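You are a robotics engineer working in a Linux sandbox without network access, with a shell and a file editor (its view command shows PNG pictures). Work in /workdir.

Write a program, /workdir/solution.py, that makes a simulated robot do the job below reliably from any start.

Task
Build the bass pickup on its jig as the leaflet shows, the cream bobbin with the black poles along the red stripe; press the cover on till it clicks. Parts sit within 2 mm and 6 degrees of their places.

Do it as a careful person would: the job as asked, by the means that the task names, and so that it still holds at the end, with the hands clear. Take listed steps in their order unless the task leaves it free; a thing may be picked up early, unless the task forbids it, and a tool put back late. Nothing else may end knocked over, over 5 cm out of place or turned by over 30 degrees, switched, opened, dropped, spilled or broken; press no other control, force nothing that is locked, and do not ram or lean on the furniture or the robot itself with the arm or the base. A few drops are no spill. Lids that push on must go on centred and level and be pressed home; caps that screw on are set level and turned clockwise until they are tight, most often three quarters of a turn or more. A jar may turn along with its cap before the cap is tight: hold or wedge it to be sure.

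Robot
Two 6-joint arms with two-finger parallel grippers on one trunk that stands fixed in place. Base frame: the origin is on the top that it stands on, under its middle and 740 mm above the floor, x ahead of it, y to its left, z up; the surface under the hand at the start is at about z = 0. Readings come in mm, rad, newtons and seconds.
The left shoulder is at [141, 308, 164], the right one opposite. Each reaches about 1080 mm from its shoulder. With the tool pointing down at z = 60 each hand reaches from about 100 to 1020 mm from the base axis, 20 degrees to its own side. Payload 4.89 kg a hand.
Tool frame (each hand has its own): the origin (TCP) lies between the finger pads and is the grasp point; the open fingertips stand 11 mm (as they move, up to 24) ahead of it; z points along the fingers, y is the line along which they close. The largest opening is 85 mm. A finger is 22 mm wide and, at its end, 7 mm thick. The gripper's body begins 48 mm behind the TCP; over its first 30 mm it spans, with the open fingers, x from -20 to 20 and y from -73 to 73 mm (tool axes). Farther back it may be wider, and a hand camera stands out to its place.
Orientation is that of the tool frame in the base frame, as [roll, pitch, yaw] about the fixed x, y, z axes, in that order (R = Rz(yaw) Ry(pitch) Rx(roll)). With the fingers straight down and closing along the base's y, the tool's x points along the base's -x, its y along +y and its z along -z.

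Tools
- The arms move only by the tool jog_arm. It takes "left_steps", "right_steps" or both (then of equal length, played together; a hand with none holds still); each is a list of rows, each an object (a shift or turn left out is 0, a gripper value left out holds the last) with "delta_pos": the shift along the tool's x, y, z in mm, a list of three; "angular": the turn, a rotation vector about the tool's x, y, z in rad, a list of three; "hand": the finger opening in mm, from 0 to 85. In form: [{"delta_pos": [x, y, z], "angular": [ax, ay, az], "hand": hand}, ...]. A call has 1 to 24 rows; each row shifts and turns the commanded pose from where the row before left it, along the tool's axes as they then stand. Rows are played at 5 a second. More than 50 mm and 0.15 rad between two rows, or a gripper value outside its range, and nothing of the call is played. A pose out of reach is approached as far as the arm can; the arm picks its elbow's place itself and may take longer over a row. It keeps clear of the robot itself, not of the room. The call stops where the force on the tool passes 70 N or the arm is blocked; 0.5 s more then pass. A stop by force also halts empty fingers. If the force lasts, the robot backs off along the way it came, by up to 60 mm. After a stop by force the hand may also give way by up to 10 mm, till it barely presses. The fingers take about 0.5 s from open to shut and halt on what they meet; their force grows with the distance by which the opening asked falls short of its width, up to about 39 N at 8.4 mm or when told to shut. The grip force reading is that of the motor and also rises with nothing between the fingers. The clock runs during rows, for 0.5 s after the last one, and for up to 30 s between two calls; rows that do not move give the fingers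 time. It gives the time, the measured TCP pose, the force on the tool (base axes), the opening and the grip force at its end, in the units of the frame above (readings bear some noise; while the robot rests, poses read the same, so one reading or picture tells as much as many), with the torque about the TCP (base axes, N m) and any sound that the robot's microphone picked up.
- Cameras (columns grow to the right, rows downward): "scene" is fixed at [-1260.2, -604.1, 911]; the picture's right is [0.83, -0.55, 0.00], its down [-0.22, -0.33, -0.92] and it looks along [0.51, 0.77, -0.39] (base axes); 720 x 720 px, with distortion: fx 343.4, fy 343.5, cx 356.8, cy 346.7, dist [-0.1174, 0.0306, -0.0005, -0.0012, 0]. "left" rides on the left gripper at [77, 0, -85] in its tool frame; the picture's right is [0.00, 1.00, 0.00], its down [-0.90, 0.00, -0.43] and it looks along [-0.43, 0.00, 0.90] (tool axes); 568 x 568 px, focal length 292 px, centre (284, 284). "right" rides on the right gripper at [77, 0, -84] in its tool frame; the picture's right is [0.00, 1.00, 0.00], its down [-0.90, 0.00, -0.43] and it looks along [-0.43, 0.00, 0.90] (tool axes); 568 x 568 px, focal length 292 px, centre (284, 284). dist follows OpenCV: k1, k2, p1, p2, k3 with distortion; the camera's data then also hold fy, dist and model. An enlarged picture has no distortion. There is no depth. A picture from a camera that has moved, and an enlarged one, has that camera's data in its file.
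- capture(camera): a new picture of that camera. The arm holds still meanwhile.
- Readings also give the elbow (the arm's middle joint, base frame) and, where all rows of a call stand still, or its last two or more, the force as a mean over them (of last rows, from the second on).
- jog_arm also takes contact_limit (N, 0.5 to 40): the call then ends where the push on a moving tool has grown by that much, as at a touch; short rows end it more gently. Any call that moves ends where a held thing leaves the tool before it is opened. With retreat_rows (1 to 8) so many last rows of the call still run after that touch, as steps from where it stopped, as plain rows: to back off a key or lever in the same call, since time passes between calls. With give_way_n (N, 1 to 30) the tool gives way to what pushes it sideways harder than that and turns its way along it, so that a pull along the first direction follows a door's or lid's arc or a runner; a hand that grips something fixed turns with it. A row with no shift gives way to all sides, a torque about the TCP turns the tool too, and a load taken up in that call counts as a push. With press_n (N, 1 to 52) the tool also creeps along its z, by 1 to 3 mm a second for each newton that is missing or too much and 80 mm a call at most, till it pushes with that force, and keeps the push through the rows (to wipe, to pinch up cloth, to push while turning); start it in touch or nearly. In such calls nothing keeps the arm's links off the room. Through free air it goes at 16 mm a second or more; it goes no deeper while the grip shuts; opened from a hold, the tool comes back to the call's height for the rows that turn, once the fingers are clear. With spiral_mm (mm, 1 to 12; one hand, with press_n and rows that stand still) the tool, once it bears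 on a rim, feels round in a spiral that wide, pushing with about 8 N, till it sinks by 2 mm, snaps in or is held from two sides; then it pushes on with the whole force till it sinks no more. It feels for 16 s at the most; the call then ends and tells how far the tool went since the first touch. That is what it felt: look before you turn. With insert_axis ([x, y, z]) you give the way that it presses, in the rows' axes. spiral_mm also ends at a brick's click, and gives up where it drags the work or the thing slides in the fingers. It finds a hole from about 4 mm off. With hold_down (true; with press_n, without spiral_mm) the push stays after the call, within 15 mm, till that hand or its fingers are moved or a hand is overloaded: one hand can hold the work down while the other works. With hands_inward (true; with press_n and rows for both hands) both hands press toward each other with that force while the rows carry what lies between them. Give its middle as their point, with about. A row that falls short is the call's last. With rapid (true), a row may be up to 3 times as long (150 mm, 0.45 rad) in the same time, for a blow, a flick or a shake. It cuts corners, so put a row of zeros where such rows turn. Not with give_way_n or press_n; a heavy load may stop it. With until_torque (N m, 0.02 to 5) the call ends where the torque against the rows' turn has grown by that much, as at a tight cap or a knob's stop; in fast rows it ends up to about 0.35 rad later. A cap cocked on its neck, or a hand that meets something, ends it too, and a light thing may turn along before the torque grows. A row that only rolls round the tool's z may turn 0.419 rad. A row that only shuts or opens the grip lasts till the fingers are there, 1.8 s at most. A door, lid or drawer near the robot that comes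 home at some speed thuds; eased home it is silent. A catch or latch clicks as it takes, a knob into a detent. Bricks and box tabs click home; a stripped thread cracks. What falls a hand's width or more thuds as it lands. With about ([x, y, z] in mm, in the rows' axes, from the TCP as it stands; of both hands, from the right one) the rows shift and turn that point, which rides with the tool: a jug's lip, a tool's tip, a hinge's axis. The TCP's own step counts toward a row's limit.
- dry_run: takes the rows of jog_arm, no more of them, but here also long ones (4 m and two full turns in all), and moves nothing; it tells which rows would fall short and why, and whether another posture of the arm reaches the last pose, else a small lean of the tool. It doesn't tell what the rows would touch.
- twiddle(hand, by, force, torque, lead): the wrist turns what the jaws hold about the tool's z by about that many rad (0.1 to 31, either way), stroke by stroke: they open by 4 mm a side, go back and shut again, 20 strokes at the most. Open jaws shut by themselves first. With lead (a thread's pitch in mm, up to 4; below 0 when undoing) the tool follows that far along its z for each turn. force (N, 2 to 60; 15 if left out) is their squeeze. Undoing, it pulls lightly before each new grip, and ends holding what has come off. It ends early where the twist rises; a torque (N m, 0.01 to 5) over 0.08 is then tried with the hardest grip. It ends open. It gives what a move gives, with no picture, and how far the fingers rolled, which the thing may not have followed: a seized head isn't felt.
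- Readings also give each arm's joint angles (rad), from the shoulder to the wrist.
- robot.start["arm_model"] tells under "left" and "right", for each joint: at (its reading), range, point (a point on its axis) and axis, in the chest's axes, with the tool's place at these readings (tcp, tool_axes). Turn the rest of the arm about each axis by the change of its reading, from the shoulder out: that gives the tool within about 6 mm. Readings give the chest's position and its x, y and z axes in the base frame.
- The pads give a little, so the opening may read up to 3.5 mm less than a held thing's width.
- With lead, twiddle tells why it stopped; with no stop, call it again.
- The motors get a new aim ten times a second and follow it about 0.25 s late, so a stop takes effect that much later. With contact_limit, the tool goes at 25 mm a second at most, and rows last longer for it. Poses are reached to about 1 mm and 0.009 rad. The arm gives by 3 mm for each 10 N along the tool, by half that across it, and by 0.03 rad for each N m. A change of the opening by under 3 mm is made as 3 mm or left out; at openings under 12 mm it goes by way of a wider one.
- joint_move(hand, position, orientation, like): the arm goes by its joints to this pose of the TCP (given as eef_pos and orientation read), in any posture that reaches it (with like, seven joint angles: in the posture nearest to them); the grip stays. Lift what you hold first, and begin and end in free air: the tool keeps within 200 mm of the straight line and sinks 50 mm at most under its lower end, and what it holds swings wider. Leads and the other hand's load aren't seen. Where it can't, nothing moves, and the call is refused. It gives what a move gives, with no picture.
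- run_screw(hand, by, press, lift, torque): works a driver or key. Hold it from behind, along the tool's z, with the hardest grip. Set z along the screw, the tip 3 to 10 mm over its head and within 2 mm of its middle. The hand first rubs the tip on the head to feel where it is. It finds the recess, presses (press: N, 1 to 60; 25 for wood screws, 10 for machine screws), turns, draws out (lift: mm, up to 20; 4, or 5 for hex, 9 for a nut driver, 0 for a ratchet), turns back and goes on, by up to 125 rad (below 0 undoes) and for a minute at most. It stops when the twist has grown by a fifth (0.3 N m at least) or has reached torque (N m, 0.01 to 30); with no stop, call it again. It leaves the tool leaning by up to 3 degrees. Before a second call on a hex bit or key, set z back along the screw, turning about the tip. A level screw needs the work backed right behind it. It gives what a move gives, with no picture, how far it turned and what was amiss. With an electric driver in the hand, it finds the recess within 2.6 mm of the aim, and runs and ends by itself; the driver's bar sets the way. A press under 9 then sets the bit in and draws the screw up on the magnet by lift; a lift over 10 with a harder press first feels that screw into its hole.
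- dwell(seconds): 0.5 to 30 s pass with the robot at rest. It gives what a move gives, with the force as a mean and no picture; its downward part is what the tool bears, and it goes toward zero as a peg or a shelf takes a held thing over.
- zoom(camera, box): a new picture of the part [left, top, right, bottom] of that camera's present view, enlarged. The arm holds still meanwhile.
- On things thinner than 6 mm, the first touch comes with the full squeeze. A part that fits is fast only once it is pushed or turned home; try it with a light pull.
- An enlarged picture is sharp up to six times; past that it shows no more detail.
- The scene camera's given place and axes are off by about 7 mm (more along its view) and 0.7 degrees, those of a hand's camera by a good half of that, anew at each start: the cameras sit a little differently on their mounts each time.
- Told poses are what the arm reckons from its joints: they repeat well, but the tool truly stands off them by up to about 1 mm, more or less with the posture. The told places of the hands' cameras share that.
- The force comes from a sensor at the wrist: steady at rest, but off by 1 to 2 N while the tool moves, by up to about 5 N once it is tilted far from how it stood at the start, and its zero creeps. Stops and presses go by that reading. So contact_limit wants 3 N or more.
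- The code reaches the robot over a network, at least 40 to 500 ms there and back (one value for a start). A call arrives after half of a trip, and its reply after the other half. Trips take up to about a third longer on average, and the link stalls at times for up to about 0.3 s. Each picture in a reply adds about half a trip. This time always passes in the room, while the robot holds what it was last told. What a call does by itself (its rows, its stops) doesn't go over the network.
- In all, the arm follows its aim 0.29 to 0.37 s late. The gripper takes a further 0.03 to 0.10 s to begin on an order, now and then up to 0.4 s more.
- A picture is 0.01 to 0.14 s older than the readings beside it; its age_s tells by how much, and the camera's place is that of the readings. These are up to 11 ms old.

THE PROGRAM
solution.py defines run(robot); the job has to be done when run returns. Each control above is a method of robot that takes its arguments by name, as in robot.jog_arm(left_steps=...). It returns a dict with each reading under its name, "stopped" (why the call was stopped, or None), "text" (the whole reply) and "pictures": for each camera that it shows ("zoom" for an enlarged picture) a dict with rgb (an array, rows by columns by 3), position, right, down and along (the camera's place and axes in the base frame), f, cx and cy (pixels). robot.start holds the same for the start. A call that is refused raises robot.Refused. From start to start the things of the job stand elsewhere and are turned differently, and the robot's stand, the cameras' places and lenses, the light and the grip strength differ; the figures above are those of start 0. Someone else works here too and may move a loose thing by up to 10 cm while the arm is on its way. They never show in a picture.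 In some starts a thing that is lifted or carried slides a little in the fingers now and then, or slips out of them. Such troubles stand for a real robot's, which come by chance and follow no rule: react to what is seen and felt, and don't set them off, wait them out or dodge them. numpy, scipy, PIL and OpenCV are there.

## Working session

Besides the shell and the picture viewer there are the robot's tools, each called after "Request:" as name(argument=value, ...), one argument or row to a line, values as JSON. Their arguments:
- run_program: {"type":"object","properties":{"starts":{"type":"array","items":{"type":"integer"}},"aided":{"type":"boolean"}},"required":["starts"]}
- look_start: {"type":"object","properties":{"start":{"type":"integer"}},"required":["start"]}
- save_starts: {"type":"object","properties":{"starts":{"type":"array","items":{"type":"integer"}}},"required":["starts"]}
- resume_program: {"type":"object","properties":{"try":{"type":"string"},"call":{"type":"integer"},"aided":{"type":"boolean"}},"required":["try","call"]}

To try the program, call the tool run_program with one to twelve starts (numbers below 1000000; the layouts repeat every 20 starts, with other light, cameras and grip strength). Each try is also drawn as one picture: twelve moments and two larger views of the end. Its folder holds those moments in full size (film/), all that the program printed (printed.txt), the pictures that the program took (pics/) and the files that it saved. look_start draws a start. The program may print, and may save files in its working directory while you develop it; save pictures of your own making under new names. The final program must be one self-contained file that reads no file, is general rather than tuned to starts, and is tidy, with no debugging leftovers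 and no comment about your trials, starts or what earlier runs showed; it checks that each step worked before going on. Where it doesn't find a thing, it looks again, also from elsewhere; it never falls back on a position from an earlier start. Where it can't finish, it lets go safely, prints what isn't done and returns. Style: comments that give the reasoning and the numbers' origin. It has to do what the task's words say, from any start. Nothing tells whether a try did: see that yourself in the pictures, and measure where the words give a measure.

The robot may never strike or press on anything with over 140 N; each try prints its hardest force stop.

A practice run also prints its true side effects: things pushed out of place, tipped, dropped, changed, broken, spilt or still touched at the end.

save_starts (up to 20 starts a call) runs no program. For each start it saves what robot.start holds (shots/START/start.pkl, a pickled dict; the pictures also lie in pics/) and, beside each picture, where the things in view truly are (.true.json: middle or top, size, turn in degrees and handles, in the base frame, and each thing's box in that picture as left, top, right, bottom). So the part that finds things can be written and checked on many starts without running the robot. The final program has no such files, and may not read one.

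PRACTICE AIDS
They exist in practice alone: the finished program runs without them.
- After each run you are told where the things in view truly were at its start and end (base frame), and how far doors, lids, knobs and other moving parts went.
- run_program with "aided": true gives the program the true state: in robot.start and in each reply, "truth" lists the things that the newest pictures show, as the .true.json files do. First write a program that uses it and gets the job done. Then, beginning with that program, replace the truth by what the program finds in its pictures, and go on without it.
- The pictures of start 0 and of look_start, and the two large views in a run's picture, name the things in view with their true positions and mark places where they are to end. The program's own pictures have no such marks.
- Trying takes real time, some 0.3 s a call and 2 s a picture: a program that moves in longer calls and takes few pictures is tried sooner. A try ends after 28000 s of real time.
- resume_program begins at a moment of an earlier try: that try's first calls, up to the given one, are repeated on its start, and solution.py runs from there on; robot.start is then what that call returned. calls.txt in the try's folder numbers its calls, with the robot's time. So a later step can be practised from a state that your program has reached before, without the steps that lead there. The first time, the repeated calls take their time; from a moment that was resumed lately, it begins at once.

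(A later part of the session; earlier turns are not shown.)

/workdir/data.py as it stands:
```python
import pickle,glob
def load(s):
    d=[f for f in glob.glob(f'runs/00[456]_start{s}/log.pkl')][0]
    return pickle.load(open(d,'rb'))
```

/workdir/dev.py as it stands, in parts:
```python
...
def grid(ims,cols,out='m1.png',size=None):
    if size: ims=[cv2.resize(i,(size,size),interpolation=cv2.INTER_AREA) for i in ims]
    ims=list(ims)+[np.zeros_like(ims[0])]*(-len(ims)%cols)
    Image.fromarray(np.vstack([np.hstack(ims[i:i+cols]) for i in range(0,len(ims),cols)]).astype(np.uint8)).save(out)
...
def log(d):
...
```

```bash
cd /workdir && cat src/c_vision.py src/d_bench.py src/d_finding.py src/d_things.py
```

```text
# ------------------------------------------------------------------ vision

def sample(image, pixels):
    pixels = pixels.astype(np.float32)
    return cv2.remap(image, pixels[..., 0], pixels[..., 1], cv2.INTER_LINEAR,
                     borderMode=cv2.BORDER_REPLICATE)


def told_pose(picture):
    axes = np.array([picture['right'], picture['down'], picture['along']]).T
    return Pose(picture['position'], Rotation.from_matrix(axes).as_matrix())


class View:
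    """A hand camera's picture, with the pose that it was taken from."""

    def __init__(self, picture, correction):
        self.rgb = np.asarray(picture['rgb'], np.float32)
        # On a log scale an edge is as strong in a shadow as in the light; the
        # 30 keeps the grain of black things from being blown up.
        self.tone = np.log(cv2.GaussianBlur(self.rgb, (0, 0), 1.0) + 30)
        self.f = picture['f']
        self.centre = np.array([picture['cx'], picture['cy']]) - 0.5
        self.told = told_pose(picture)
        self.camera = self.told.nudged(correction)
        self.open = np.zeros(self.rgb.shape[:2], np.uint8)    # 1 where the picture is to be used
        self.open[3:-3, 3:-3] = 1

    def without(self, boxes, grown=1.0):
        """The same view, blind where these blocks show in it."""
        other = copy.copy(self)
        other.open = self.open.copy()
        for box in boxes:
            points = box.lattice((5, 5, 5), grown)
            points = points[(points - self.camera.p) @ self.camera.R[:, 2] > 15]
            if len(points):
                cv2.fillConvexPoly(other.open, cv2.convexHull(np.rint(self.project(points)).astype(np.int32)), 0)
        return other

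    def project(self, points):
        local = (points - self.camera.p) @ self.camera.R
        return self.centre + self.f * local[..., :2] / np.maximum(local[..., 2:], 1e-6)

    def on_plane(self, pixels, z):
        """The points at height z that these pixels show."""
        flat = (np.asarray(pixels, float) - self.centre) / self.f
        rays = np.concatenate([flat, np.ones_like(flat[..., :1])], axis=-1) @ self.camera.R.T
        return self.camera.p + rays * (z - self.camera.p[2]) / rays[..., 2:]

    def pixel_size(self, point):
        return float(np.linalg.norm(point - self.camera.p)) / self.f

    def shows(self, points):
        column, row = np.moveaxis(np.clip(np.rint(self.project(points)), 0, len(self.open) - 1), -1, 0)
        return self.open[row.astype(int), column.astype(int)] > 0

    def from_above(self, centre, half, cell):
        """The level square around a point, redrawn in cells as seen from straight
        above. Gives the tones and the cells' places; rows follow x, columns y."""
        steps = np.arange(-half, half + 1) * cell
        grid = centre + np.stack(np.meshgrid(steps, steps, [0.0], indexing='ij'), axis=-1)[:, :, 0]
        blur = 0.5 * cell / self.pixel_size(centre)
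        tone = cv2.GaussianBlur(self.tone, (0, 0), blur) if blur > 0.7 else self.tone
        return sample(tone, self.project(grid)), grid


def edge_directions(tone):
    """The direction of the colour edge at each cell, as the cosine and sine of
    twice its angle, so that dark on light equals light on dark. The length
    runs from 0 on plain ground to 1 at a strong edge."""
    tone = cv2.GaussianBlur(tone, (0, 0), 0.7)
    along_x, along_y = np.gradient(tone, axis=(0, 1))
    xx, yy, xy = ((a * b).sum(axis=-1) for a, b in
                  ((along_x, along_x), (along_y, along_y), (along_x, along_y)))
    # A step in tone of 0.025 a cell is just clear of grain and wood figure, but shadows
    # reach that too; a quarter of the length is kept for edges that are much stronger.
    weight = 0.75 / (xx + yy + 0.025 ** 2) + 0.25 / (xx + yy + 0.2 ** 2)
    return np.dstack([yy - xx, -2 * xy]) * weight[..., None]


def matches(view, shape, pose, radius, turns=(0.0,), cell=1.0, allowed=None, count=1):
    """Slide a shape over its level, up to radius either way, turned by each of the
    turns. Gives the best few (score, pose); the score is 1 if all edges show as they
    should. allowed tells for an array of places whether the shape may lie there."""
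    eye, stencils = view.camera.p, []
    level = seen_from(shape, pose, eye)[0][:, 2].max()
    anchor = np.array([*pose.p[:2], level])
    for turn in turns:
        turned = Pose(pose.p, Pose.of(yaw=turn).R @ pose.R)
        points, tangents = seen_from(shape, turned, eye)
        flat = view.on_plane(view.project(points), level)
        ahead = view.on_plane(view.project(points + 0.1 * tangents), level) - flat
        stencils.append((turned.R, (flat - anchor)[:, :2] / cell, 2 * np.arctan2(ahead[:, 1], ahead[:, 0])))
    size = int(max(np.abs(offsets).max() for _, offsets, _ in stencils)) + 2
    tone, grid = view.from_above(anchor, int(radius / cell) + size, cell)
    field = (edge_directions(tone) * view.shows(grid)[..., None]).astype(np.float32)
    places = grid[size:-size, size:-size] - anchor + pose.p
    maps = []
    for _, offsets, angles in stencils:
        stencil = np.zeros((2 * size + 1, 2 * size + 1, 2), np.float32)
        rows, columns = np.rint(offsets + size).astype(int).T
        np.add.at(stencil, (rows, columns), np.stack([np.cos(angles), np.sin(angles)], axis=1))
        maps.append(cv2.matchTemplate(field, stencil, cv2.TM_CCORR) / len(angles))
    scores, best_turn = np.max(maps, axis=0), np.argmax(maps, axis=0)
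    if allowed is not None:
        scores[~allowed(places)] = -1
    found = []
    for _ in range(count):
        at = np.unravel_index(scores.argmax(), scores.shape)
        found.append((float(scores[at]), Pose(places[at], stencils[best_turn[at]][0])))
        scores[np.linalg.norm(places - places[at], axis=-1) < 12] = -1
    return found


def trace(view, points, tangents, reach, image=None):
    """Search across each expected edge point, so many pixels either way, for the
    real edge. Gives where it is, its normal, and whether there is a clear one."""
    pixels = view.project(points)
    along = unit(view.project(points + 0.1 * tangents) - pixels)
    across = along[:, ::-1] * [-1, 1]
    steps = np.arange(-reach - 1, reach + 1.01, 0.5)
    lines = pixels[:, None] + steps[:, None] * across[:, None]
    image = view.tone if image is None else image
    profile = sum(sample(image, lines + side * along[:, None]) for side in (-1.5, 0, 1.5)) / 3
    change = (profile[:, 2:] - profile[:, :-2]).reshape(len(points), len(steps) - 2, -1)
    slope, steps = np.linalg.norm(change, axis=-1), steps[1:-1]
    before, here, after = slope[:, :-2], slope[:, 1:-1], slope[:, 2:]
    # Of several edges, a near one is preferred to a somewhat stronger far one.
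    merit = here * ((here >= before) & (here >= after)) / (1 + 2 * (steps[1:-1] / reach) ** 2)
    at = np.arange(len(points)), merit.argmax(axis=1)
    curve = np.minimum(before[at] - 2 * here[at] + after[at], -1e-9)
    offset = steps[1:-1][at[1]] + 0.25 * np.clip((before[at] - after[at]) / curve, -1, 1)
    return pixels + across * offset[:, None], across, merit[at] > 0.012


LEVEL = np.array([3, 3, 0.05, 0.001, 0.001, 0.05])      # the spread of what can only slide and turn


def refine(views, shape, guess, spread, reach=2.0):
    """The pose at which a shape's edges best lie on those in the views. spread
    is how far the guess may be off, along and about its own axes; reach, in mm,
    is how far the first search for the edges goes."""
    state = np.zeros(7)
    # Blur makes bright things look larger; the seventh unknown is that growth, in pixels.
    spread = np.append(spread, 0.5)
    for narrowing in (1.0, 0.6, 0.35, 0.2):
        pose, traced = guess.nudged(state * spread), []
        for view in views:
            points, tangents = seen_from(shape, pose, view.camera.p)
            pixels = max(2.0, narrowing * reach / view.pixel_size(pose.p))
            found, across, clear = trace(view, points, tangents, pixels)
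            clear &= view.shows(points)
            traced.append((view, pose.inverse() @ points[clear], found[clear], across[clear],
                           max(0.5, pixels / 4)))

        def misfit(trial):
            moved = guess.nudged(trial * spread)
            errors = [(((view.project(moved @ points) - found) * across).sum(axis=1)
                       + trial[6] * spread[6]) / scale for view, points, found, across, scale in traced]
            # Cauchy's loss, for the edges alone: a wrong edge soon stops pulling.
            errors = np.concatenate(errors)
            return np.concatenate([np.sign(errors) * np.sqrt(np.log1p(errors ** 2)), trial])

        state = least_squares(misfit, state, method='lm', max_nfev=80).x
    return guess.nudged(state * spread)


def support(view, shape, pose, slack=0.35, least=0.3):
    """The share of a shape's visible edge that has a picture's edge within slack mm."""
    points, tangents = seen_from(shape, pose, view.camera.p)
    seen = view.shows(points)
    if seen.mean() < least:
        return 0.0
    pixels = max(1.0, slack / view.pixel_size(pose.p))
    found, _, clear = trace(view, points[seen], tangents[seen], 2 * pixels)
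    return float((clear & (np.linalg.norm(found - view.project(points[seen]), axis=1) < pixels)).mean())


# --------------------------------------------------------------- the bench

class Bench:
    """All that stands fixed: the parts board with the jig, the leaflet and the mast.
    The figures are those of the board, measured from its jig."""

    BOARD = ((-230, -115), (230, 175))
    LEVELS = (0.0, BOARD_TOP, 17.0, JIG_TOP)    # table, board, holders and rests, jig
    LEAFLET_FOOT = 188.0        # it leans away from there, 265 high over 193

    def __init__(self, jig):
        self.frame = Pose.of(*jig.p[:2], 0, jig.yaw)
        (x0, y0), (x1, y1) = self.BOARD

        def block(low, high):
            return Box(self.frame, low, high)

        self.board = block((x0, y0, -50), (x1, y1, BOARD_TOP))
        self.table = Box(Pose.of(), (-2000, -2000, -100), (2000, 2000, 0))
        self.rim = [block((x0, y0, 0), (x1, y0 + 3, BOARD_TOP)), block((x0, y1 - 3, 0), (x1, y1, BOARD_TOP)),
                    block((x0, y0, 0), (x0 + 3, y1, BOARD_TOP)), block((x1 - 3, y0, 0), (x1, y1, BOARD_TOP))]
        self.holders = [block((side * 112.5, -72.5, BOARD_TOP), (side * 192.5, 7.5, 17)) for side in (-1, 1)]
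        self.rests = [block((x - 4, 73, BOARD_TOP), (x + 4, 137, 17)) for x in (-179, -131)]
        slope = self.frame @ Pose.of(y=self.LEAFLET_FOOT, roll=math.atan2(265, 193))
        self.leaflet = Box(slope, (-245, 0, -150), (245, 330, 0))
        self.mast = [*round_block(Pose.of(), 58, 0, 45), *round_block(Pose.of(), 42, 0, 95),
                     Box(Pose.of(), (-70, -28, 90), (78, 28, 106)), Box(Pose.of(), (-30, -22, 100), (35, 22, 900))]
        self.put_jig(jig)

    def put_jig(self, pose):
        """The jig stands loose on the board."""
        self.jig = Box(pose, (-JIG[0] / 2, -JIG[1] / 2, BOARD_TOP - JIG_TOP), (JIG[0] / 2, JIG[1] / 2, 0))
        self.fixtures = [self.jig, *self.holders, *self.rests, self.leaflet, *self.mast]

    def ground(self, point):
        """The height that something at this place would rest on."""
        return max(box.top for box in (self.table, self.board, self.jig, *self.holders)
                   if box.distance(np.array([*point[:2], box.top - 1])) < 0)


# ---------------------------------------------------------- finding things

def in_red(view):
    """The view with redness for its tone: about 0.9 on the stripe, and 0.2 or less on wood, brass and steel."""
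    red, green, blue = np.moveaxis(view.tone, -1, 0)
    other = copy.copy(view)
    other.tone = np.dstack([red - green - np.maximum(green - blue, 0)] * 3)
    return other


def find_jig(view):
    """The jig's pose from its stripe, or None."""
    red = in_red(view).tone[..., 0]
    level = JIG_TOP + STRIPE_Z
    count, labels = cv2.connectedComponents((red > max(0.25, 0.5 * np.percentile(red, 99.9))).astype(np.uint8))
    for label in np.argsort(-np.bincount(labels.ravel(), minlength=count))[1:6]:
        patch = view.on_plane(np.argwhere(labels == label)[:, ::-1], level)[:, :2]
        corners = cv2.boxPoints(cv2.minAreaRect(patch.astype(np.float32)))
        short, long = sorted(np.diff(corners[:3], axis=0), key=np.linalg.norm)
        if abs(np.linalg.norm(long) / STRIPE[0] - 1) > 0.15 or not 3 < np.linalg.norm(short) < 12:
            continue
        # The stripe looks the same both ways round; the jig's outline tells which is right.
        outline = rectangle(0, 0, 0, *JIG)
        ways = [Pose.of(*corners.mean(axis=0), JIG_TOP, math.atan2(long[1], long[0]) + turn)
                @ Pose.of(y=-STRIPE_Y) for turn in (0, math.pi)]
        return max(ways, key=lambda way: matches(view, outline, way, 4, cell=2.0)[0][0])
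    return None


def calibrate(views):
    """The correction to the camera's told pose (in its own axes) with which all
    views agree on the stripe, and the jig's pose. None if they do not agree."""
    traced, jig = [], None
    for view in views:
        rough = find_jig(view)
        if rough is None:
            continue
        red, jig = in_red(view), jig or rough
        rough = rough if rough.R[0] @ jig.R[0] > 0 else rough @ Pose.of(y=2 * STRIPE_Y, yaw=math.pi)
        # Each view is traced by itself first, as they still differ by up to 15 mm.
        rough = refine([red], STRIPE_EDGES, rough, [5, 5, 10, 0.01, 0.03, 0.05], reach=3.0)
        points, tangents = seen_from(STRIPE_EDGES, rough, None)
        found, across, clear = trace(red, points, tangents, 3.0)
        clear &= view.shows(points)
        traced.append((view, STRIPE_EDGES[clear, :3], found[clear], across[clear]))
    if len(traced) < len(views) - 1:
        return None

    def misfit(trial):
        moved = jig.nudged([trial[6], trial[7], 0, 0, 0, trial[8]])
        errors = []
        for view, points, found, across in traced:
            view.camera = view.told.nudged(trial)
            errors.append(((view.project(moved @ points) - found) * across).sum(axis=1) + trial[9])
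        return np.concatenate(errors)

    best = least_squares(misfit, np.zeros(10), loss='soft_l1', f_scale=0.3, x_scale='jac')
    if np.median(np.abs(best.fun)) > 0.6:
        return None
    return best.x[:6], jig.nudged([best.x[6], best.x[7], 0, 0, 0, best.x[8]])


def pole_top_edges(eye):
    """A standing pole, with little weight on its side: a silver one mirrors the ground there."""
    edges = pole_edges(eye)
    top = edges[:, 2] >= POLE_LENGTH / 2 - POLE_CHAMFER - 1e-6
    return np.vstack([edges[top], edges[~top][::3]])


def pole_guesses(place, ground):
    """(shape, pose, turns) for a pole that stands, and for one that lies, at a place."""
    return ((pole_top_edges, Pose.of(*place[:2], ground + POLE_LENGTH / 2), (0.0,)),
            (pole_edges, Pose.of(*place[:2], ground + POLE_RADIUS, pitch=math.pi / 2), np.arange(18) * math.pi / 18))


def pole_candidates(view, bench):
    """(score, place) of all that may be a pole, in a view that is blind to the known things."""
    found, tile = [], 90
    corners = np.array([[i, j, 0] for i in (-1, 0, 1) for j in (-1, 0, 1)]) * tile / 2
    views = view, view.without(bench.rim, 2.0)      # the board's rim looks like a lying pole's sides
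    for x in np.arange(-90, 600, tile):
        for y in np.arange(-540, 600, tile):
            middle = np.array([x, y, 0.0])
            # Beyond 50 degrees from the plumb line the picture gets too coarse.
            near = np.linalg.norm((middle - view.camera.p)[:2]) < 1.2 * view.camera.p[2]
            if near and view.shows(middle + corners).any():
                for used, (shape, pose, turns) in zip(views, pole_guesses(middle, min(bench.ground(middle), BOARD_TOP))):
                    found += matches(used, shape, pose, tile / 2, turns[::2], count=4)
    return [(score, pose.p) for score, pose in found if score > 0.3]


def find_pole(view, bench, place, radius, sight=None):
    """The best (score, pose) of a pole, standing or lying, near a place in an enlarged view.
    sight is the line (eye, direction) along which it was seen from elsewhere."""
    def best_on(level, around, reach):
        return max(((*matches(view, shape, pose, reach, turns, cell=0.5)[0], shape)
                    for shape, pose, turns in pole_guesses(view.on_plane(view.project(around), level + 7), level)),
                   key=lambda found: found[0])

    first = min(bench.LEVELS, key=lambda level: abs(level + 7 - place[2]))
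    score, pose, shape = best_on(first, place, radius)

    # One picture only gives a line of sight. The pole is where that line meets ground of
    # the right height; near an edge two levels may do, and the other line of sight decides.
    def doubt(level):
        spot = view.on_plane(view.project(pose.p), pose.p[2] - first + level)
        aside = np.linalg.norm(np.cross(spot - sight[0], sight[1])) if sight else 0.0
        grounded = [bench.ground(spot + step) == level for step in arc(0, 0, 0, 2, 4)[:, :3]]
        return 20 * (not any(grounded)) + min(aside, 10) + abs(level - first) / 9

    level = min(bench.LEVELS, key=doubt)
    if level != first:
        score, pose, shape = best_on(level, pose.p, 5.0)
    spread = [1, 1, 0.05, 0.001, 0.001, 0.001] if shape is pole_top_edges else [0.05, 1, 1, 0.1, 0.001, 0.001]
    return score, refine([view], shape, pose, spread, reach=0.6)


def side_shade(view, pose):
    """How bright a pole's side is against the ground around it. Black steel has under 0.45;
    silver mirrors the ground. The top does not tell, as a black one glares grey.
    None if the side is not in sight."""
    eye = pose.inverse() @ view.camera.p
    if math.hypot(eye[0], eye[1]) < 0.25 * abs(eye[2]):
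        return None
    angle, along = np.meshgrid(math.atan2(eye[1], eye[0]) + np.linspace(-1, 1, 9), np.linspace(-5, 4, 7))
    side = pose @ np.stack([POLE_RADIUS * np.cos(angle), POLE_RADIUS * np.sin(angle), along * np.sign(eye[2])], axis=-1)
    ground = (pose.p * [1, 1, 0] + arc(0, 0, pose.p[2] - POLE_RADIUS, 16, 32)[:, :3])[None]
    if view.shows(side).mean() < 0.5 or view.shows(ground).mean() < 0.3:
        return None
    grey = view.rgb.mean(axis=-1)
    pole, around = (np.median(sample(grey, view.project(points))[view.shows(points)]) for points in (side, ground))
    return float(pole / around)


def copper_end(view, pose):
    """1 or -1: the end of a bobbin at which the winding shows inside the last hole."""
    eye, red = pose.inverse() @ view.camera.p, view.tone[..., 0] - view.tone[..., 1]

    def lining(end):
        x = end * HOLES[-1]
        far = math.atan2(-eye[1], x - eye[0])
        wall = np.array([arc(x, 0, BOBBIN[2] - depth, BOBBIN_HOLE / 2, 7, far - 0.8, 1.6)[:, :3] for depth in (3, 4.5, 6)])
        return np.median(sample(red, view.project(pose @ wall)))

    print('   lining %.2f %.2f' % (lining(1), lining(-1)))  #dev
    return max((1, -1), key=lining)


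def flat_candidates(view, kind):
    """(score, pose) of the likeliest places for a flat part in a wide view."""
    middle = view.on_plane(np.array([0.5, 0.35]) * len(view.open), BOARD_TOP)
    allowed = None
    if kind is BASEPLATE:
        # Its straight edges could be anything's, but brass is yellower than any wood:
        # green over blue is 0.5 or more in tone, the table's and the holders' under 0.46.
        yellow = cv2.blur(view.tone[..., 1] - view.tone[..., 2], (9, 9))
        limit = np.percentile(yellow[view.open > 0], 90) + 0.1

        def allowed(places):
            return sample(yellow, view.project(places)) > limit
    return matches(view, kind.edges, Pose.of(*middle), 1.1 * view.camera.p[2], np.arange(36) * math.pi / 36,
                   cell=2.0, allowed=allowed, count=3)


def find_flat(view, bench, kind, guess, radius, turn):
    """The best (support, pose) of a flat part near a guess, in an enlarged view. It may
    lie on any level from the table to the jig, or aslant across the board's edge."""
    turns = np.arange(-turn, turn + 0.01, 0.035)
    rough = []
    for z in (guess.p[2], *np.arange(0, JIG_TOP + 10, 4.5)):
        start = Pose(view.on_plane(view.project(guess.p), z), guess.R)
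        rough += matches(view, kind.edges, start, radius, turns)
    best = (0.0, guess)
    for _, pose in sorted(rough, key=lambda found: -found[0])[:2]:
        for reach in (3.0, 1.0):
            pose = refine([view], kind.edges, pose, [3, 3, 5, 0.1, 0.1, 0.05], reach)
        best = max(best, (support(view, kind.edges, pose), pose), key=lambda found: found[0])
    # One picture tells height and tilt only roughly, so flat on a known level is preferred.
    score, pose = best
    level = min(bench.LEVELS, key=lambda z: abs(z - pose.p[2]))
    top = view.on_plane(view.project(pose @ [0, 0, kind.size[2]]), level + kind.size[2])
    flat = refine([view], kind.edges, Pose.of(*top[:2], level, pose.yaw), LEVEL, reach=1.5)
    flat_score = support(view, kind.edges, flat)
    return (flat_score, flat) if flat_score > score - 0.12 else best


# ------------------------------------------------------- things and steps

class Kind:
    def __init__(self, name, size, edges, top):
        self.name, self.size, self.edges = name, size, edges
        self.top = top      # the height of its top in its own frame


BASEPLATE = Kind('baseplate', TRAY, BASEPLATE_EDGES, TRAY[2])
COIL = Kind('bobbin', BOBBIN, BOBBIN_EDGES, BOBBIN[2])
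LID = Kind('cover', COVER, COVER_EDGES, COVER[2])
POLE = Kind('pole', (2 * POLE_RADIUS, 2 * POLE_RADIUS, POLE_LENGTH), pole_edges, POLE_LENGTH / 2)


class Thing:
    def __init__(self, kind, pose, view):
        self.kind, self.pose = kind, pose
        self.sight = view.camera.p, unit(pose.p - view.camera.p)
        self.shades = []        # from each look: above 0 speaks for a light colour, below for black
        self.failures = 0
        self.note_colour(view)

    @property
    def light(self):
        """Cream or silver rather than black, by the last looks; None if that is not known."""
        return bool(np.median(self.shades[-3:]) > 0) if self.shades else None

    @property
    def lying(self):
        return self.kind is POLE and abs(self.pose.R[2, 2]) < 0.7

    def boxes(self, pose=None):
        pose = pose or self.pose
        half = np.array(self.kind.size) / 2
        if self.kind is POLE:
            return [Box(pose, -half, half)]
        boxes = [Box(pose, half * [-1, -1, 0], half * [1, 1, 2])]
        if self.kind is BASEPLATE:
            boxes.append(Box(pose, (-EAR_SPAN / 2, -EAR_WIDTH / 2, 0), (EAR_SPAN / 2, EAR_WIDTH / 2, FLOOR)))
        return boxes

    def note_colour(self, view):
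        if self.kind is POLE:
            shade = side_shade(view, self.pose)
            if shade is not None:
                self.shades.append(math.log(shade / 0.53))
        elif self.kind is COIL:
            between = self.pose @ np.array([[[x, y, BOBBIN[2]] for x in (-19, 0, 19) for y in (-6, 0, 6)]])
            self.shades.append(math.log(np.median(sample(view.rgb.mean(axis=-1), view.project(between))) / 100))


class Step:
    """A part of the pickup and its seat.

    hosts   the earlier steps whose parts carry it; none for the jig
    place   its seat in their frame
    entry   how high over its seat it meets the rim that it has to pass
    under   how high over the jig there is something under the fingertips
    depth   how far down from its top the fingers take it
    """

    def __init__(self, name, kind, light, hosts, place, entry, under, depth=7.0):
        self.name, self.kind, self.light, self.hosts = name, kind, light, hosts
        self.place, self.entry, self.under, self.depth = Pose.of(*place), entry, under, depth


POCKET = TRAY[2] - FLOOR
STEPS = [
    Step('baseplate', BASEPLATE, None, (), (0, 0, 0), PIN_HEIGHT, 0),
    Step('cream bobbin', COIL, True, (0,), (0, -ROW, FLOOR), POCKET, TRAY[2]),
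    # One finger comes down on the first bobbin, so the second is taken by its very top.
    Step('black bobbin', COIL, False, (0,), (0, ROW, FLOOR), POCKET, FLOOR + BOBBIN[2], depth=3.7),
    *(Step('silver pole', POLE, True, (2,), (x, 0, POLE_LENGTH / 2), BOBBIN[2], FLOOR + POLE_LENGTH) for x in HOLES),
    *(Step('black pole', POLE, False, (1,), (x, 0, POLE_LENGTH / 2), BOBBIN[2], FLOOR + POLE_LENGTH) for x in HOLES),
    Step('cover', LID, None, (1, 2), (0, 0, POCKET), BOBBIN[2] - POCKET, 0),
]
```

```bash
cd /workdir && cat x_dev.py dev.py; ls runs | tail; grep -v "  move" runs/015_start6/printed.txt | tail -70 | cut -c1-170
```

```text
# ---- dev only
import pickle
np.set_printoptions(precision=2, suppress=True, linewidth=170)
LOG = []
class Spy:
    def __init__(s, robot):
        s.r = robot; s.start = robot.start; s.Refused = robot.Refused; s.truth = {}; s.pic = None; s.n = 0; s.last = robot.start
    def __getattr__(s, k):
        f = getattr(s.r, k)
        def g(**kw):
            r = f(**kw); s.n += 1
            if k in ('jog_arm', 'dwell'): s.last = r
            if k in ('zoom', 'capture'):
                h = kw['camera']; p = dict(r['pictures']['zoom' if k == 'zoom' else h]); t = r.get('truth')
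                t = t['things'] if isinstance(t, dict) else t
                p.update(hand=h, eef=s.last.get(h + '_eef_pos'), ori=s.last.get(h + '_orientation'), opening=s.last.get(h + '_opening'), truth=t, tag=TAG[0], call=s.n)
                p['rgb'] = cv2.imencode('.png', np.asarray(p['rgb'], np.uint8))[1]; LOG.append(p); s.things = t; print('      pic', len(LOG) - 1, TAG[0])
            return r
        return g
TAG = ['']
def save(): pickle.dump(LOG, open('log.pkl', 'wb'))
def six(p):
    return np.r_[p.p, np.degrees(Rotation.from_matrix(p.R).as_euler('ZYX'))]
def info(job):
    LOG.append(dict(tag='info', cal={a.side: dict(correction=a.correction, jig=(a.jig.p, a.jig.R), mount=(a.mount.p, a.mount.R), bias=a.bias) for a in job.arms if hasattr(a, 'jig')})); save()
def say(r, h):
    print('   ', r['clock'], r[h+'_eef_pos'], r[h+'_force'], r[h+'_opening'], r['stopped'], [l for l in r['text'].split('\n') if not any(l.startswith(k) for k in ('left', 'right', 'clock', 'chest', 'head pan', 'stopped'))])
def tr(robot, *names):
    for t in robot.things or []:
        if any(n in t['name'] for n in names): print('    truth', t['name'], t['centre'], t['yaw'], t['tilt'], t['foot_top_z'])
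from lib import *
import lib
import pickle,glob,time
from PIL import Image
from data import load
np.set_printoptions(precision=2,suppress=True,linewidth=170)
D=np.diag([-1.,1,-1])
def mkview(p,cal=np.zeros(6)):
    v=View(p,Pose(p['eef'],Rotation.from_euler('xyz',p['ori']).as_matrix()@D),p['opening'],cal); v.meta=p; return v
def draw(v,shape,pose,im=None,col=(0,255,0),k=1):
    if im is None: im=cv2.resize(v.rgb,None,fx=k,fy=k,interpolation=cv2.INTER_CUBIC).clip(0,255).astype(np.uint8)
    P,_=seen_from(shape,pose,v.camera.p)
    for u,s in zip((v.project(P)+.5)*k-.5,v.shows(P)):
        if abs(u).max()<5000: cv2.circle(im,(int(u[0]*16),int(u[1]*16)),12,col if s else (255,0,255),-1,cv2.LINE_AA,4)
    return im
def grid(ims,cols,out='m1.png',size=None):
    if size: ims=[cv2.resize(i,(size,size),interpolation=cv2.INTER_AREA) for i in ims]
    ims=list(ims)+[np.zeros_like(ims[0])]*(-len(ims)%cols)
    Image.fromarray(np.vstack([np.hstack(ims[i:i+cols]) for i in range(0,len(ims),cols)]).astype(np.uint8)).save(out)
def six(p):
    a=Rotation.from_matrix(p.R).as_euler('ZYX'); return np.r_[p.p,np.degrees(a)]
CAL=pickle.load(open('cal.pkl','rb')); JIGS={k:Pose(*v) for k,v in pickle.load(open('jig.pkl','rb')).items()}
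def views(s,tags):
    return [mkview(p,CAL[s,p['hand']]) for p in load(s) if p['tag'] in tags and 'rgb' in p]
def truth(s): return load(s)[-1]['things']
def log(d):
    L=pickle.load(open((d if '/' in d else glob.glob('runs/'+d)[0])+'/log.pkl','rb')); cal=L[-1]['cal']; V=[]
    for p in L[:-1]:
        if 'rgb' not in p: continue
        if np.ndim(p['rgb'])<3: p['rgb']=cv2.imdecode(p['rgb'],1)
        c=cal.get(p['hand'])
        if p['hand']=='scene': continue
        c=c or list(cal.values())[0]
        v=View(p,c['correction']); v.hand=v.told@Pose(*c['mount']).inverse(); v=v.without(finger_boxes(v.hand,p['opening'])); v.meta=p; v.tag=p['tag']; v.jig=Pose(*c['jig']); V.append(v)
    return V,L[-1]

def alltruth(V):
    T=[]
    for v in V:
        for t in v.meta['truth'] or []:
            if not any(u['name']==t['name'] and np.linalg.norm(np.subtract(u['centre'],t['centre']))<3 for u in T): T.append(t)
    return T
def tbox(t): return Box(Pose.of(*t['centre'],math.radians(t['yaw'])),-np.array(t['size'])/2,np.array(t['size'])/2)
def armboxes(v):
    out=[]
    for sg in(1,-1):
        base=np.array([60,420.*sg]); mine=(v.meta['hand']=='left')==(sg==1)
        p=(v.hand@[0,0,140])[:2] if mine else np.array([430,500*sg]); x,y=p-base
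        h=math.atan2(y,x)+sg*math.asin(135/math.hypot(x,y)); f=Pose.of(*base,0,h)
        out+=[*round_block(f,76,0,100),Box(f,(-58,sg*60,110),(58,-sg*205,220))]
    return out
DIRS=sorted(glob.glob('runs/009*')+glob.glob('runs/010*'))

lib.six=six; lib.TAG=['']
010_start32
010_start34
010_start35
010_start37
011_start26
012_start6
013_start6
014_start6
015_start0
015_start6
   touch -0.2
      pic 61 set
   jig [303.81 -30.04 -90.15] 1.00
   built bobbin 0.82 [ -0.91 -11.53  -0.5 ]
   built bobbin 0.96 [-0.68 12.   -0.43]
   proud -0.2 [0.8153846153846154, 0.9591836734693877] []
STEP 5 silver pole 304.2
grasp right [ 350.28 -171.5    44.87   90.    -14.9     0.  ] 12.6
      pic 62 again
   again pole 0.28 [ 352.72 -183.81   13.75  -89.47   90.   -179.87] by [  2.44 -12.88  -3.75] None
the pole is no longer where it was; trying again
STEP 5 silver pole 308.1
scan right [ 380.28 -170.93  190.      0.      0.      0.  ] ['pole']
      pic 63 scan
      pic 64 scan
      pic 65 scan
   pole 0.63 0.64 [ 319.71 -299.54    8.5     0.     -0.      0.01] 0.8290359377861023
grasp right [ 319.71 -299.55   34.77    0.     -0.      0.01] 0.0
      pic 66 again
   again pole 0.52 [ 320.11 -299.76    8.5     0.      0.01    0.02] by [ 0.39 -0.21 -0.  ] 0.7970660924911499
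      pic 67 again
   again pole 0.49 [ 320.31 -300.03    8.5     0.      0.01    0.01] by [ 0.2  -0.27  0.  ] 0.8547233939170837
   at grasp [ 0.57  0.19  0.4   0.09 -0.01 -0.05] [0.3 0.1 0.4]
      pic 68 held
      pic 69 held
   held 0.94 [ -0.49  -0.01 -26.66   0.    -0.07   0.09] was [ -0.58 -26.67   0.01]
   jig [303.7  -30.22 -90.17] 1.00
   built bobbin 1.00 [-0.71 12.09 -0.57]
      pic 70 held
      pic 71 held
   held 1.00 [ -0.53  -0.03 -26.66   0.    -0.     0.05] was [ -0.49 -26.66  -0.07]
   jig [303.8  -30.19 -90.16] 1.00
   built bobbin 1.00 [-0.73 12.19 -0.62]
   lowered [0.23 0.   4.71] [-0.1 -0.6  0.5] bottom 6.6 False
   touch -0.2
      pic 72 set
   jig [303.82 -29.93 -90.16] 1.00
   built bobbin 0.72 [ -0.93 -11.54  -0.52]
   built bobbin 0.98 [-0.69 12.11 -0.26]
   proud -0.2 [0.7153846153846154, 0.975609756097561] []
STEP 6 silver pole 355.8
grasp right [337.24  80.36  43.77  45.    -0.    -0.01] 0.0
      pic 73 again
   again pole 0.80 [336.84  79.72  17.5    0.    -0.     0.01] by [-0.4  -0.64 -0.  ] 0.2881450653076172
      pic 74 again
   again pole 0.78 [336.67  79.74  17.5    0.     0.     0.01] by [-0.16  0.02 -0.  ] 0.19109198451042175
the pole is not as it looked from afar; trying again
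STEP 6 silver pole 361.4
there is no room to take the pole; trying again
STEP 6 silver pole 363.2
grasp right [ 352.23 -187.05   43.77   22.5     0.     -0.  ] 0.0
      pic 75 again
   again pole 0.78 [ 353.07 -186.87   17.5    -0.     -0.01    0.01] by [ 0.84  0.18 -0.  ] 0.24536554515361786
      pic 76 again
   again pole 0.76 [ 352.77 -187.06   17.5     0.      0.     -0.  ] by [-0.3  -0.19  0.  ] 0.1919597089290619
the pole is not as it looked from afar; trying again
STEP 6 silver pole 373.7
there is no room to take the pole; trying again
STEP 6 silver pole 375.6
there is no room to take the pole; trying again
STEP 6 silver pole 380.6
there is no room to take the pole; trying again
STEP 6 silver pole 385.1
there is no room to take the pole; trying again
STEP 6 silver pole 389.6
there is no room to take the pole; trying again
STEP 6 silver pole 393.9
there is no room to take the pole; trying again
Stopped: there is no room to take the pole
Not done: silver pole, black pole, black pole, black pole, black pole, cover
```

```bash
cd /workdir && grep -v "  move\|  pic " runs/015_start6/printed.txt | head -60 | cut -c1-150; tail -30 runs/015_start6/calls.txt | cut -c1-200; ls runs/015_start6; cat poles.txt | head -30 | cut -c1-250
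```

```text
scan left [364.12 -29.7  390.     0.     0.     0.  ] ['cover', 'baseplate', 'bobbin', 'pole']
   cover 0.86 0.96 [ 440.65 -176.79    9.01   23.51   -0.01    0.  ]
   baseplate 0.54 0.90 [409.84 125.4   17.01  90.04  -0.06   0.03]
   bobbin 0.90 0.99 [389.78 -29.59   9.    86.98   0.    -0.  ]
   bobbin 0.62 0.96 [466.81 -78.64   8.99  71.2    0.01   0.01]
scan left [364.12 120.3  260.     0.     0.     0.  ] ['pole']
   pole 0.94 0.84 [226.25  71.49  17.5   -0.     0.01  -0.01] 0.7117890119552612
   pole 0.81 0.82 [209.21  44.5   17.5    0.     0.01  -0.01] 0.7787746787071228
   pole 0.79 0.83 [337.24  80.36  17.5   -0.    -0.01  -0.  ] None
   pole 0.66 0.82 [204.29 116.5   17.5    0.    -0.01   0.  ] 0.3656797707080841
   pole 0.66 0.56 [184.45 242.04   8.5    0.     0.     0.01] 0.2604013979434967
   pole 0.37 0.41 [ 350.28 -170.93   17.5     0.      0.      0.  ] 0.9971529245376587
scan left [215.   180.   260.     0.    25.21   0.  ] ['pole']
   pole 0.42 0.42 [187.97 229.52   8.5   -0.     0.    -0.  ] None
   pole 0.33 0.38 [197.91 188.07  13.75  90.09  90.    -0.05] 0.752673864364624
   pole 0.33 0.39 [206.99 109.18  17.5   -0.     0.    -0.  ] None
scan right [363.73 -30.35 390.     0.     0.     0.  ] ['pole']
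scan right [ 363.73 -180.35  260.      0.      0.      0.  ] ['pole']
   pole 0.84 0.85 [ 352.23 -187.05   17.5    -0.      0.     -0.  ] None
STEP 0 baseplate 98.8
grasp right [409.85 125.38  40.44  90.04  -0.06   0.03] 0.0
   again baseplate 0.89 [408.65 124.76  17.04  89.98  -0.04   0.01] by [-1.19 -0.64  0.03] 
   again baseplate 0.96 [408.91 124.65  17.05  89.91  -0.1    0.02] by [ 0.26 -0.11  0.01] 
   at grasp [ 0.05  0.02  0.1   0.19 -0.18 -0.04] [ 0.  -0.5  1. ]
   held 0.82 [ -0.05  -0.09 -24.09  -0.19  -0.21  -0.15] was [  0.04 -23.82  -0.22]
   jig [303.96 -30.3  -90.26] 1.00
   held 0.82 [ -0.11  -0.08 -24.08  -0.15  -0.32  -0.04] was [ -0.05 -24.09  -0.21]
   jig [304.04 -30.39 -90.32] 1.00
   rubbed [0.51 0.32 6.59] [-1.6 -1.8 -0.3] False
   lowered [ 0.28  0.19 -0.41] [-1.4 -1.1  2.8] bottom 0.0 False
   touch -0.4
   jig [303.74 -30.11 -90.15] 1.00
   built baseplate 0.86 [-0.3  -0.08 -0.43]
   proud -0.4 [0.8576642335766423] []
STEP 1 cream bobbin 144.5
grasp right [389.78 -29.59  39.54  86.98   0.    -0.  ] 0.0
   again bobbin 1.00 [388.88 -30.1    9.03  86.91  -0.01   0.  ] by [-0.9  -0.51  0.03] 
   again bobbin 1.00 [389.01 -30.19   9.04  86.89  -0.03   0.  ] by [ 0.13 -0.08  0.02] 
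   lining 0.43 0.12
   at grasp [-0.24  0.01 -0.02 -0.17 -0.09 -0.04] [-0.7  0.1  0.6]
   held 0.91 [  0.07  -0.09 -30.48 179.94  -0.15  -0.01] was [  0.1  -30.53  -0.09]
   jig [303.86 -30.56 -90.17] 1.00
   built baseplate 0.91 [-0.29 -0.02 -0.5 ]
   held 0.90 [ -0.18  -0.09 -30.2  179.89  -0.37   0.01] was [  0.07 -30.48  -0.15]
   jig [304.02 -30.26 -90.17] 1.00
   built baseplate 0.89 [-0.35 -0.02 -0.41]
   rubbed [0.33 0.23 4.47] [-0.7 -0.8  0.8] False
   lowered [0.04 0.42 0.47] [-0.5 -0.2  3.6] bottom 0.3 False
   touch -0.3
   jig [303.93 -30.26 -90.15] 1.00
   built bobbin 0.99 [ -0.71 -11.3   -0.48]
   proud -0.3 [0.9923076923076923] []
STEP 2 black bobbin 183.5
grasp right [466.81 -78.64  42.84  71.2    0.01   0.01] 0.0
   again bobbin 0.99 [465.52 -78.92   8.99  71.11   0.02   0.  ] by [-1.28 -0.28 -0.  ] 
   again bobbin 0.95 [465.8  -79.09   8.98  71.14   0.02   0.  ] by [ 0.28 -0.17 -0.01] 
   lining 0.05 0.22
   at grasp [ 0.31  0.44 -0.06  0.17  0.27  0.09] [-0.2 -0.2  1. ]
   held 0.94 [ -0.55  -0.14 -33.46  -0.12   0.11  -0.11] was [ -0.15 -33.79  -0.27]
   jig [303.52 -30.19 -90.24] 1.00
230 344.2 s jog_arm
231 345.5 s jog_arm
232 347.1 s jog_arm
233 348.6 s jog_arm
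234 352.4 s jog_arm
235 354.3 s jog_arm
236 355.8 s jog_arm
237 356.0 s zoom
238 356.4 s dry_run
239 356.6 s dry_run
240 359.5 s jog_arm
241 359.7 s zoom
242 361.4 s jog_arm
243 361.6 s zoom
244 363.2 s jog_arm
245 368.5 s jog_arm
246 368.7 s dry_run
247 368.9 s dry_run
248 371.8 s jog_arm
249 372.0 s zoom
250 373.7 s jog_arm
251 373.9 s zoom
252 375.6 s jog_arm
253 380.6 s jog_arm
254 385.1 s jog_arm
255 389.6 s jog_arm
256 393.9 s jog_arm
257 398.4 s jog_arm
258 401.6 s dry_run
259 405.9 s jog_arm
calls.txt
film
film.png
log.pkl
pics
printed.txt
solution.py
0 [205.0, 70.0] 8 b(246,329,9)XXX b(94,90,18) b(290,317,9) s(154,-189,9) s(286,-228,9) s(97,142,18) s(326,-207,9) b(41,100,9) 
1 [255.0, 20.0] 7 b(171,4,18) b(260,318,9)XXX b(289,222,18) s(85,-156,9) s(301,127,18) s(101,118,9) s(251,-242,9) 
2 [255.0, 20.0] 7 b(171,-25,18) b(306,141,18) b(82,185,9)XXX b(238,-73,18) s(271,-80,18) s(132,27,9) s(229,-247,9)XXX 
3 [205.0, 70.0] 8 b(132,318,9)XXX b(220,-39,18) b(75,148,5)L88 b(232,312,5)L180XXX s(101,16,18)XXX s(231,-89,14)L-90 s(115,113,18) s(180,-31,18) 
4 [205.0, -30.0] 8 b(148,225,9)? b(281,227,9)? b(111,39,18)? b(214,217,9)? s(93,-4,18)? s(223,-207,18)? s(95,-203,18)? s(260,-141,18)? 
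5 [305.0, 70.0] 8 b(201,89,18) b(341,208,18) b(216,19,18) b(278,337,9)XXX s(261,-18,18) s(278,-147,18) s(117,70,9) s(334,-158,18) 
6 [305.0, -30.0] 8 b(185,242,9)XXX b(354,-187,18) b(205,116,18) b(338,80,18) s(210,44,18) s(321,-300,9) s(227,71,18) s(443,-295,9) 
7 [305.0, 20.0] 8 b(192,289,9)XXX b(277,217,18) b(228,155,18) b(375,298,9) s(250,-278,9)XXX s(369,90,18) s(211,-188,18) s(323,-82,18) 
8 [305.0, 70.0] 8 b(207,367,9)XXX b(329,256,18) b(105,113,9) b(366,141,18) s(212,4,18) s(296,167,18) s(139,-20,9) s(335,214,18) 
9 [305.0, 70.0] 7 b(365,197,18) b(234,-4,18) b(407,326,9) s(205,90,18) s(330,269,18) s(210,218,18) s(323,-24,18) 
10 [255.0, 70.0] 8 b(88,108,9) b(300,273,18) b(187,292,18)XXX b(285,-37,18) s(191,-194,9) s(315,-27,18) s(128,138,5)L-89 s(229,-29,18) 
11 [205.0, 20.0] 8 b(349,294,9) b(81,12,9)XXX b(221,156,18) s(113,-34,18) s(323,-209,18) s(124,-191,18) s(284,-231,9) b(43,203,9)XXX 
12 [255.0, -30.0] 8 b(75,-40,9).XX b(404,212,5)L179 b(156,-110,18) b(301,148,18) s(155,122,18) s(285,-182,18) s(186,-323,9)XXX s(373,-324,9) 
13 [205.0, -30.0] 7 b(82,56,9) b(239,79,18) b(132,36,18) b(209,199,18) s(282,-288,9) s(106,9,18).XX s(262,-130,18) 
14 [305.0, -30.0] 8 b(178,46,5)L91 b(310,64,18) b(204,81,18) b(454,251,9) s(232,51,18) s(361,-175,18) s(181,-110,9) s(452,-324,9) 
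15 [305.0, 70.0] 8 b(268,-137,18) b(280,273,18) b(228,342,9)XXX b(297,321,9) s(132,57,9) s(348,-214,9) s(229,-24,14)L11 s(352,-181,9) 
16 [255.0, 20.0] 8 b(141,-126,18) b(316,181,18) b(211,277,9)XXX b(308,143,18) s(101,83,9) s(293,-275,9) s(163,-160,18) s(320,-162,18) 
17 [255.0, 20.0] 8 b(99,30,9).XX b(244,241,18) b(134,195,9)XXX b(283,119,18) s(293,-256,9) s(154,-86,18) s(303,-222,5)L176 s(61,116,9) 
18 [255.0, 20.0] 8 b(67,-75,9) b(269,-186,18) b(167,5,18) b(406,282,9) s(153,-160,18) s(316,-128,18) s(103,-142,9) s(307,-165,18) 
19 [305.0, 20.0] 8 b(224,203,18) b(356,161,18) b(227,289,9)XXX b(416,283,9) s(234,38,18) s(321,-99,18) s(182,-57,9) s(358,-70,18) 
```

```bash
cd /workdir && grep -n -B1 "   pole 0" runs/015_start6/printed.txt | grep -v "^--" | cut -c1-100 | paste - - | cut -c1-140; grep -v "  move\|  pic \|held\|built\|  jig\|touch\|proud\|lowered\|rubbed\|at grasp" runs/015_start0/printed.txt | cut -c1-150
```

```text
33-      pic 13 scan	34:   pole 0.94 0.84 [226.25  71.49  17.5   -0.     0.01  -0.01] 0.7117890119552612
35-      pic 14 scan	36:   pole 0.81 0.82 [209.21  44.5   17.5    0.     0.01  -0.01] 0.7787746787071228
37-      pic 15 scan	38:   pole 0.79 0.83 [337.24  80.36  17.5   -0.    -0.01  -0.  ] None
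39-      pic 16 scan	40:   pole 0.66 0.82 [204.29 116.5   17.5    0.    -0.01   0.  ] 0.3656797707080841
41-      pic 17 scan	42:   pole 0.66 0.56 [184.45 242.04   8.5    0.     0.     0.01] 0.2604013979434967
43-      pic 18 scan	44:   pole 0.37 0.41 [ 350.28 -170.93   17.5     0.      0.      0.  ] 0.9971529245376587
49-      pic 21 scan	50:   pole 0.42 0.42 [187.97 229.52   8.5   -0.     0.    -0.  ] None
51-      pic 22 scan	52:   pole 0.33 0.38 [197.91 188.07  13.75  90.09  90.    -0.05] 0.752673864364624
53-      pic 23 scan	54:   pole 0.33 0.39 [206.99 109.18  17.5   -0.     0.    -0.  ] None
77-      pic 32 scan	78:   pole 0.84 0.85 [ 352.23 -187.05   17.5    -0.      0.     -0.  ] None
255-      pic 65 scan	256:   pole 0.63 0.64 [ 319.71 -299.54    8.5     0.     -0.      0.01] 0.8290359377861023
scan left [264.45  69.81 390.     0.     0.     0.  ] ['cover', 'baseplate', 'bobbin', 'pole']
   cover 0.90 0.96 [ 317.97 -132.38    9.    159.22    0.06   -0.03]
   baseplate 0.52 0.92 [310.52 224.89  17.02  90.1   -0.1    0.04]
   bobbin 0.90 1.00 [290.7   69.81   9.    87.08   0.    -0.01]
   bobbin 0.77 0.97 [340.76  69.89   9.    93.05   0.01   0.01]
scan left [264.45 219.81 260.     0.     0.     0.  ] ['pole']
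   pole 0.81 0.87 [290.14 317.36   8.5   -0.    -0.01   0.  ] 0.33584481477737427
   pole 0.81 0.85 [246.15 328.93   8.5   -0.    -0.     0.01] 0.3529658913612366
   pole 0.76 0.69 [ 97.16 141.59  17.5    0.     0.    -0.01] 0.5966910123825073
   pole 0.66 0.75 [93.67 89.86 17.5  -0.    0.01 -0.  ] 0.23969118297100067
   pole 0.34 0.86 [246.16 328.92   8.5   -0.    -0.     0.01] 0.3599027693271637
scan left [215.   180.   260.     0.    25.21   0.  ] ['pole']
   pole 0.68 0.83 [40.82 99.86  8.5  -0.    0.    0.  ] 0.2420911192893982
   pole 0.68 0.85 [40.78 99.83  8.5  -0.    0.    0.  ] 0.2461656928062439
   pole 0.38 0.42 [101.17  99.12  17.5    0.    -0.    -0.  ] 0.9606858491897583
   pole 0.36 0.40 [104.   149.08  17.5   -0.    -0.    -0.  ] None
scan right [264.79  69.62 390.     0.     0.     0.  ] ['pole']
scan right [264.79 -80.38 260.     0.     0.     0.  ] ['pole']
   pole 0.71 0.70 [ 154.72 -189.19    8.5     0.     -0.     -0.01] 0.653263509273529
STEP 0 baseplate 90.1
grasp right [310.53 224.85  40.44  90.1   -0.1    0.04] 0.0
   again baseplate 0.95 [309.93 224.51  17.01  90.2   -0.04  -0.02] by [-0.59 -0.38 -0.01] 
   again baseplate 0.95 [309.69 224.38  17.    90.23  -0.01  -0.03] by [-0.23 -0.13 -0.01] 
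STEP 1 cream bobbin 131.2
grasp right [290.7   69.81  39.54  87.08   0.    -0.01] 0.0
   again bobbin 0.94 [289.89  69.49   8.99  87.09   0.04  -0.  ] by [-0.81 -0.31 -0.02] 
   again bobbin 0.90 [289.73  69.75   9.02  87.12   0.01  -0.  ] by [-0.16  0.26  0.03] 
   lining 0.40 0.10
STEP 2 black bobbin 165.7
grasp right [340.76  69.89  42.84  93.05   0.01   0.01] 0.0
   again bobbin 0.98 [339.9   69.67   8.95  93.19   0.05   0.  ] by [-0.86 -0.21 -0.04] 
   again bobbin 0.97 [340.    69.55   8.94  93.17   0.07  -0.  ] by [ 0.1  -0.12 -0.01] 
   lining 0.25 -0.09
STEP 3 silver pole 236.1
there is no room to take the pole; trying again
STEP 3 silver pole 236.1
there is no room to take the pole; trying again
STEP 3 silver pole 240.7
grasp right [ 154.72 -189.19   34.77   45.      0.     -0.  ] 0.0
   again pole 0.47 [ 154.09 -188.75    8.5     0.      0.     -0.  ] by [-0.64  0.44  0.  ] 0.8752809762954712
   again pole 0.46 [ 154.08 -188.78    8.5     0.      0.     -0.01] by [-0.   -0.04  0.  ] 0.9007057547569275
STEP 4 silver pole 280.8
there is no room to take the pole; trying again
STEP 4 silver pole 280.8
there is no room to take the pole; trying again
STEP 4 silver pole 285.3
there is no room to take the pole; trying again
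STEP 4 silver pole 289.4
there is no room to take the pole; trying again
STEP 4 silver pole 293.7
there is no room to take the pole; trying again
STEP 4 silver pole 298.0
there is no room to take the pole; trying again
STEP 4 silver pole 301.9
there is no room to take the pole; trying again
STEP 4 silver pole 306.1
there is no room to take the pole; trying again
STEP 4 silver pole 310.3
there is no room to take the pole; trying again
Stopped: there is no room to take the pole
Not done: silver pole, silver pole, silver pole, black pole, black pole, black pole, black pole, cover
```

```bash
cd /workdir && cat > t18.py <<'E'
from dev import *
V,I=log('015_start6'); W,J=log('015_start0')
ims=[V[i].rgb for i in (17,18,21,22,23)]
sc=[i for i,v in enumerate(W) if v.tag=='scan']; print(sc)
ims+=[W[i].rgb for i in sc[12:19]]
grid(ims,4,size=400)
E
python3 t18.py; grep -B1 "   pole 0" runs/015_start0/printed.txt | grep -v "^--" | cut -c1-60 | paste - -
```

```text
[6, 7, 8, 9, 10, 11, 12, 13, 14, 15, 16, 17, 18, 19, 20, 21, 22, 23, 24, 25, 26, 27, 28, 29, 30, 31, 32]
      pic 13 scan	   pole 0.81 0.87 [290.14 317.36   8.5   -0.    -0.01   0.  
      pic 14 scan	   pole 0.81 0.85 [246.15 328.93   8.5   -0.    -0.     0.01
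      pic 15 scan	   pole 0.76 0.69 [ 97.16 141.59  17.5    0.     0.    -0.01
      pic 16 scan	   pole 0.66 0.75 [93.67 89.86 17.5  -0.    0.01 -0.  ] 0.23
      pic 17 scan	   pole 0.34 0.86 [246.16 328.92   8.5   -0.    -0.     0.01
      pic 20 scan	   pole 0.68 0.83 [40.82 99.86  8.5  -0.    0.    0.  ] 0.24
      pic 21 scan	   pole 0.68 0.85 [40.78 99.83  8.5  -0.    0.    0.  ] 0.24
      pic 22 scan	   pole 0.38 0.42 [101.17  99.12  17.5    0.    -0.    -0.  
      pic 23 scan	   pole 0.36 0.40 [104.   149.08  17.5   -0.    -0.    -0.  
      pic 32 scan	   pole 0.71 0.70 [ 154.72 -189.19    8.5     0.     -0.    
```

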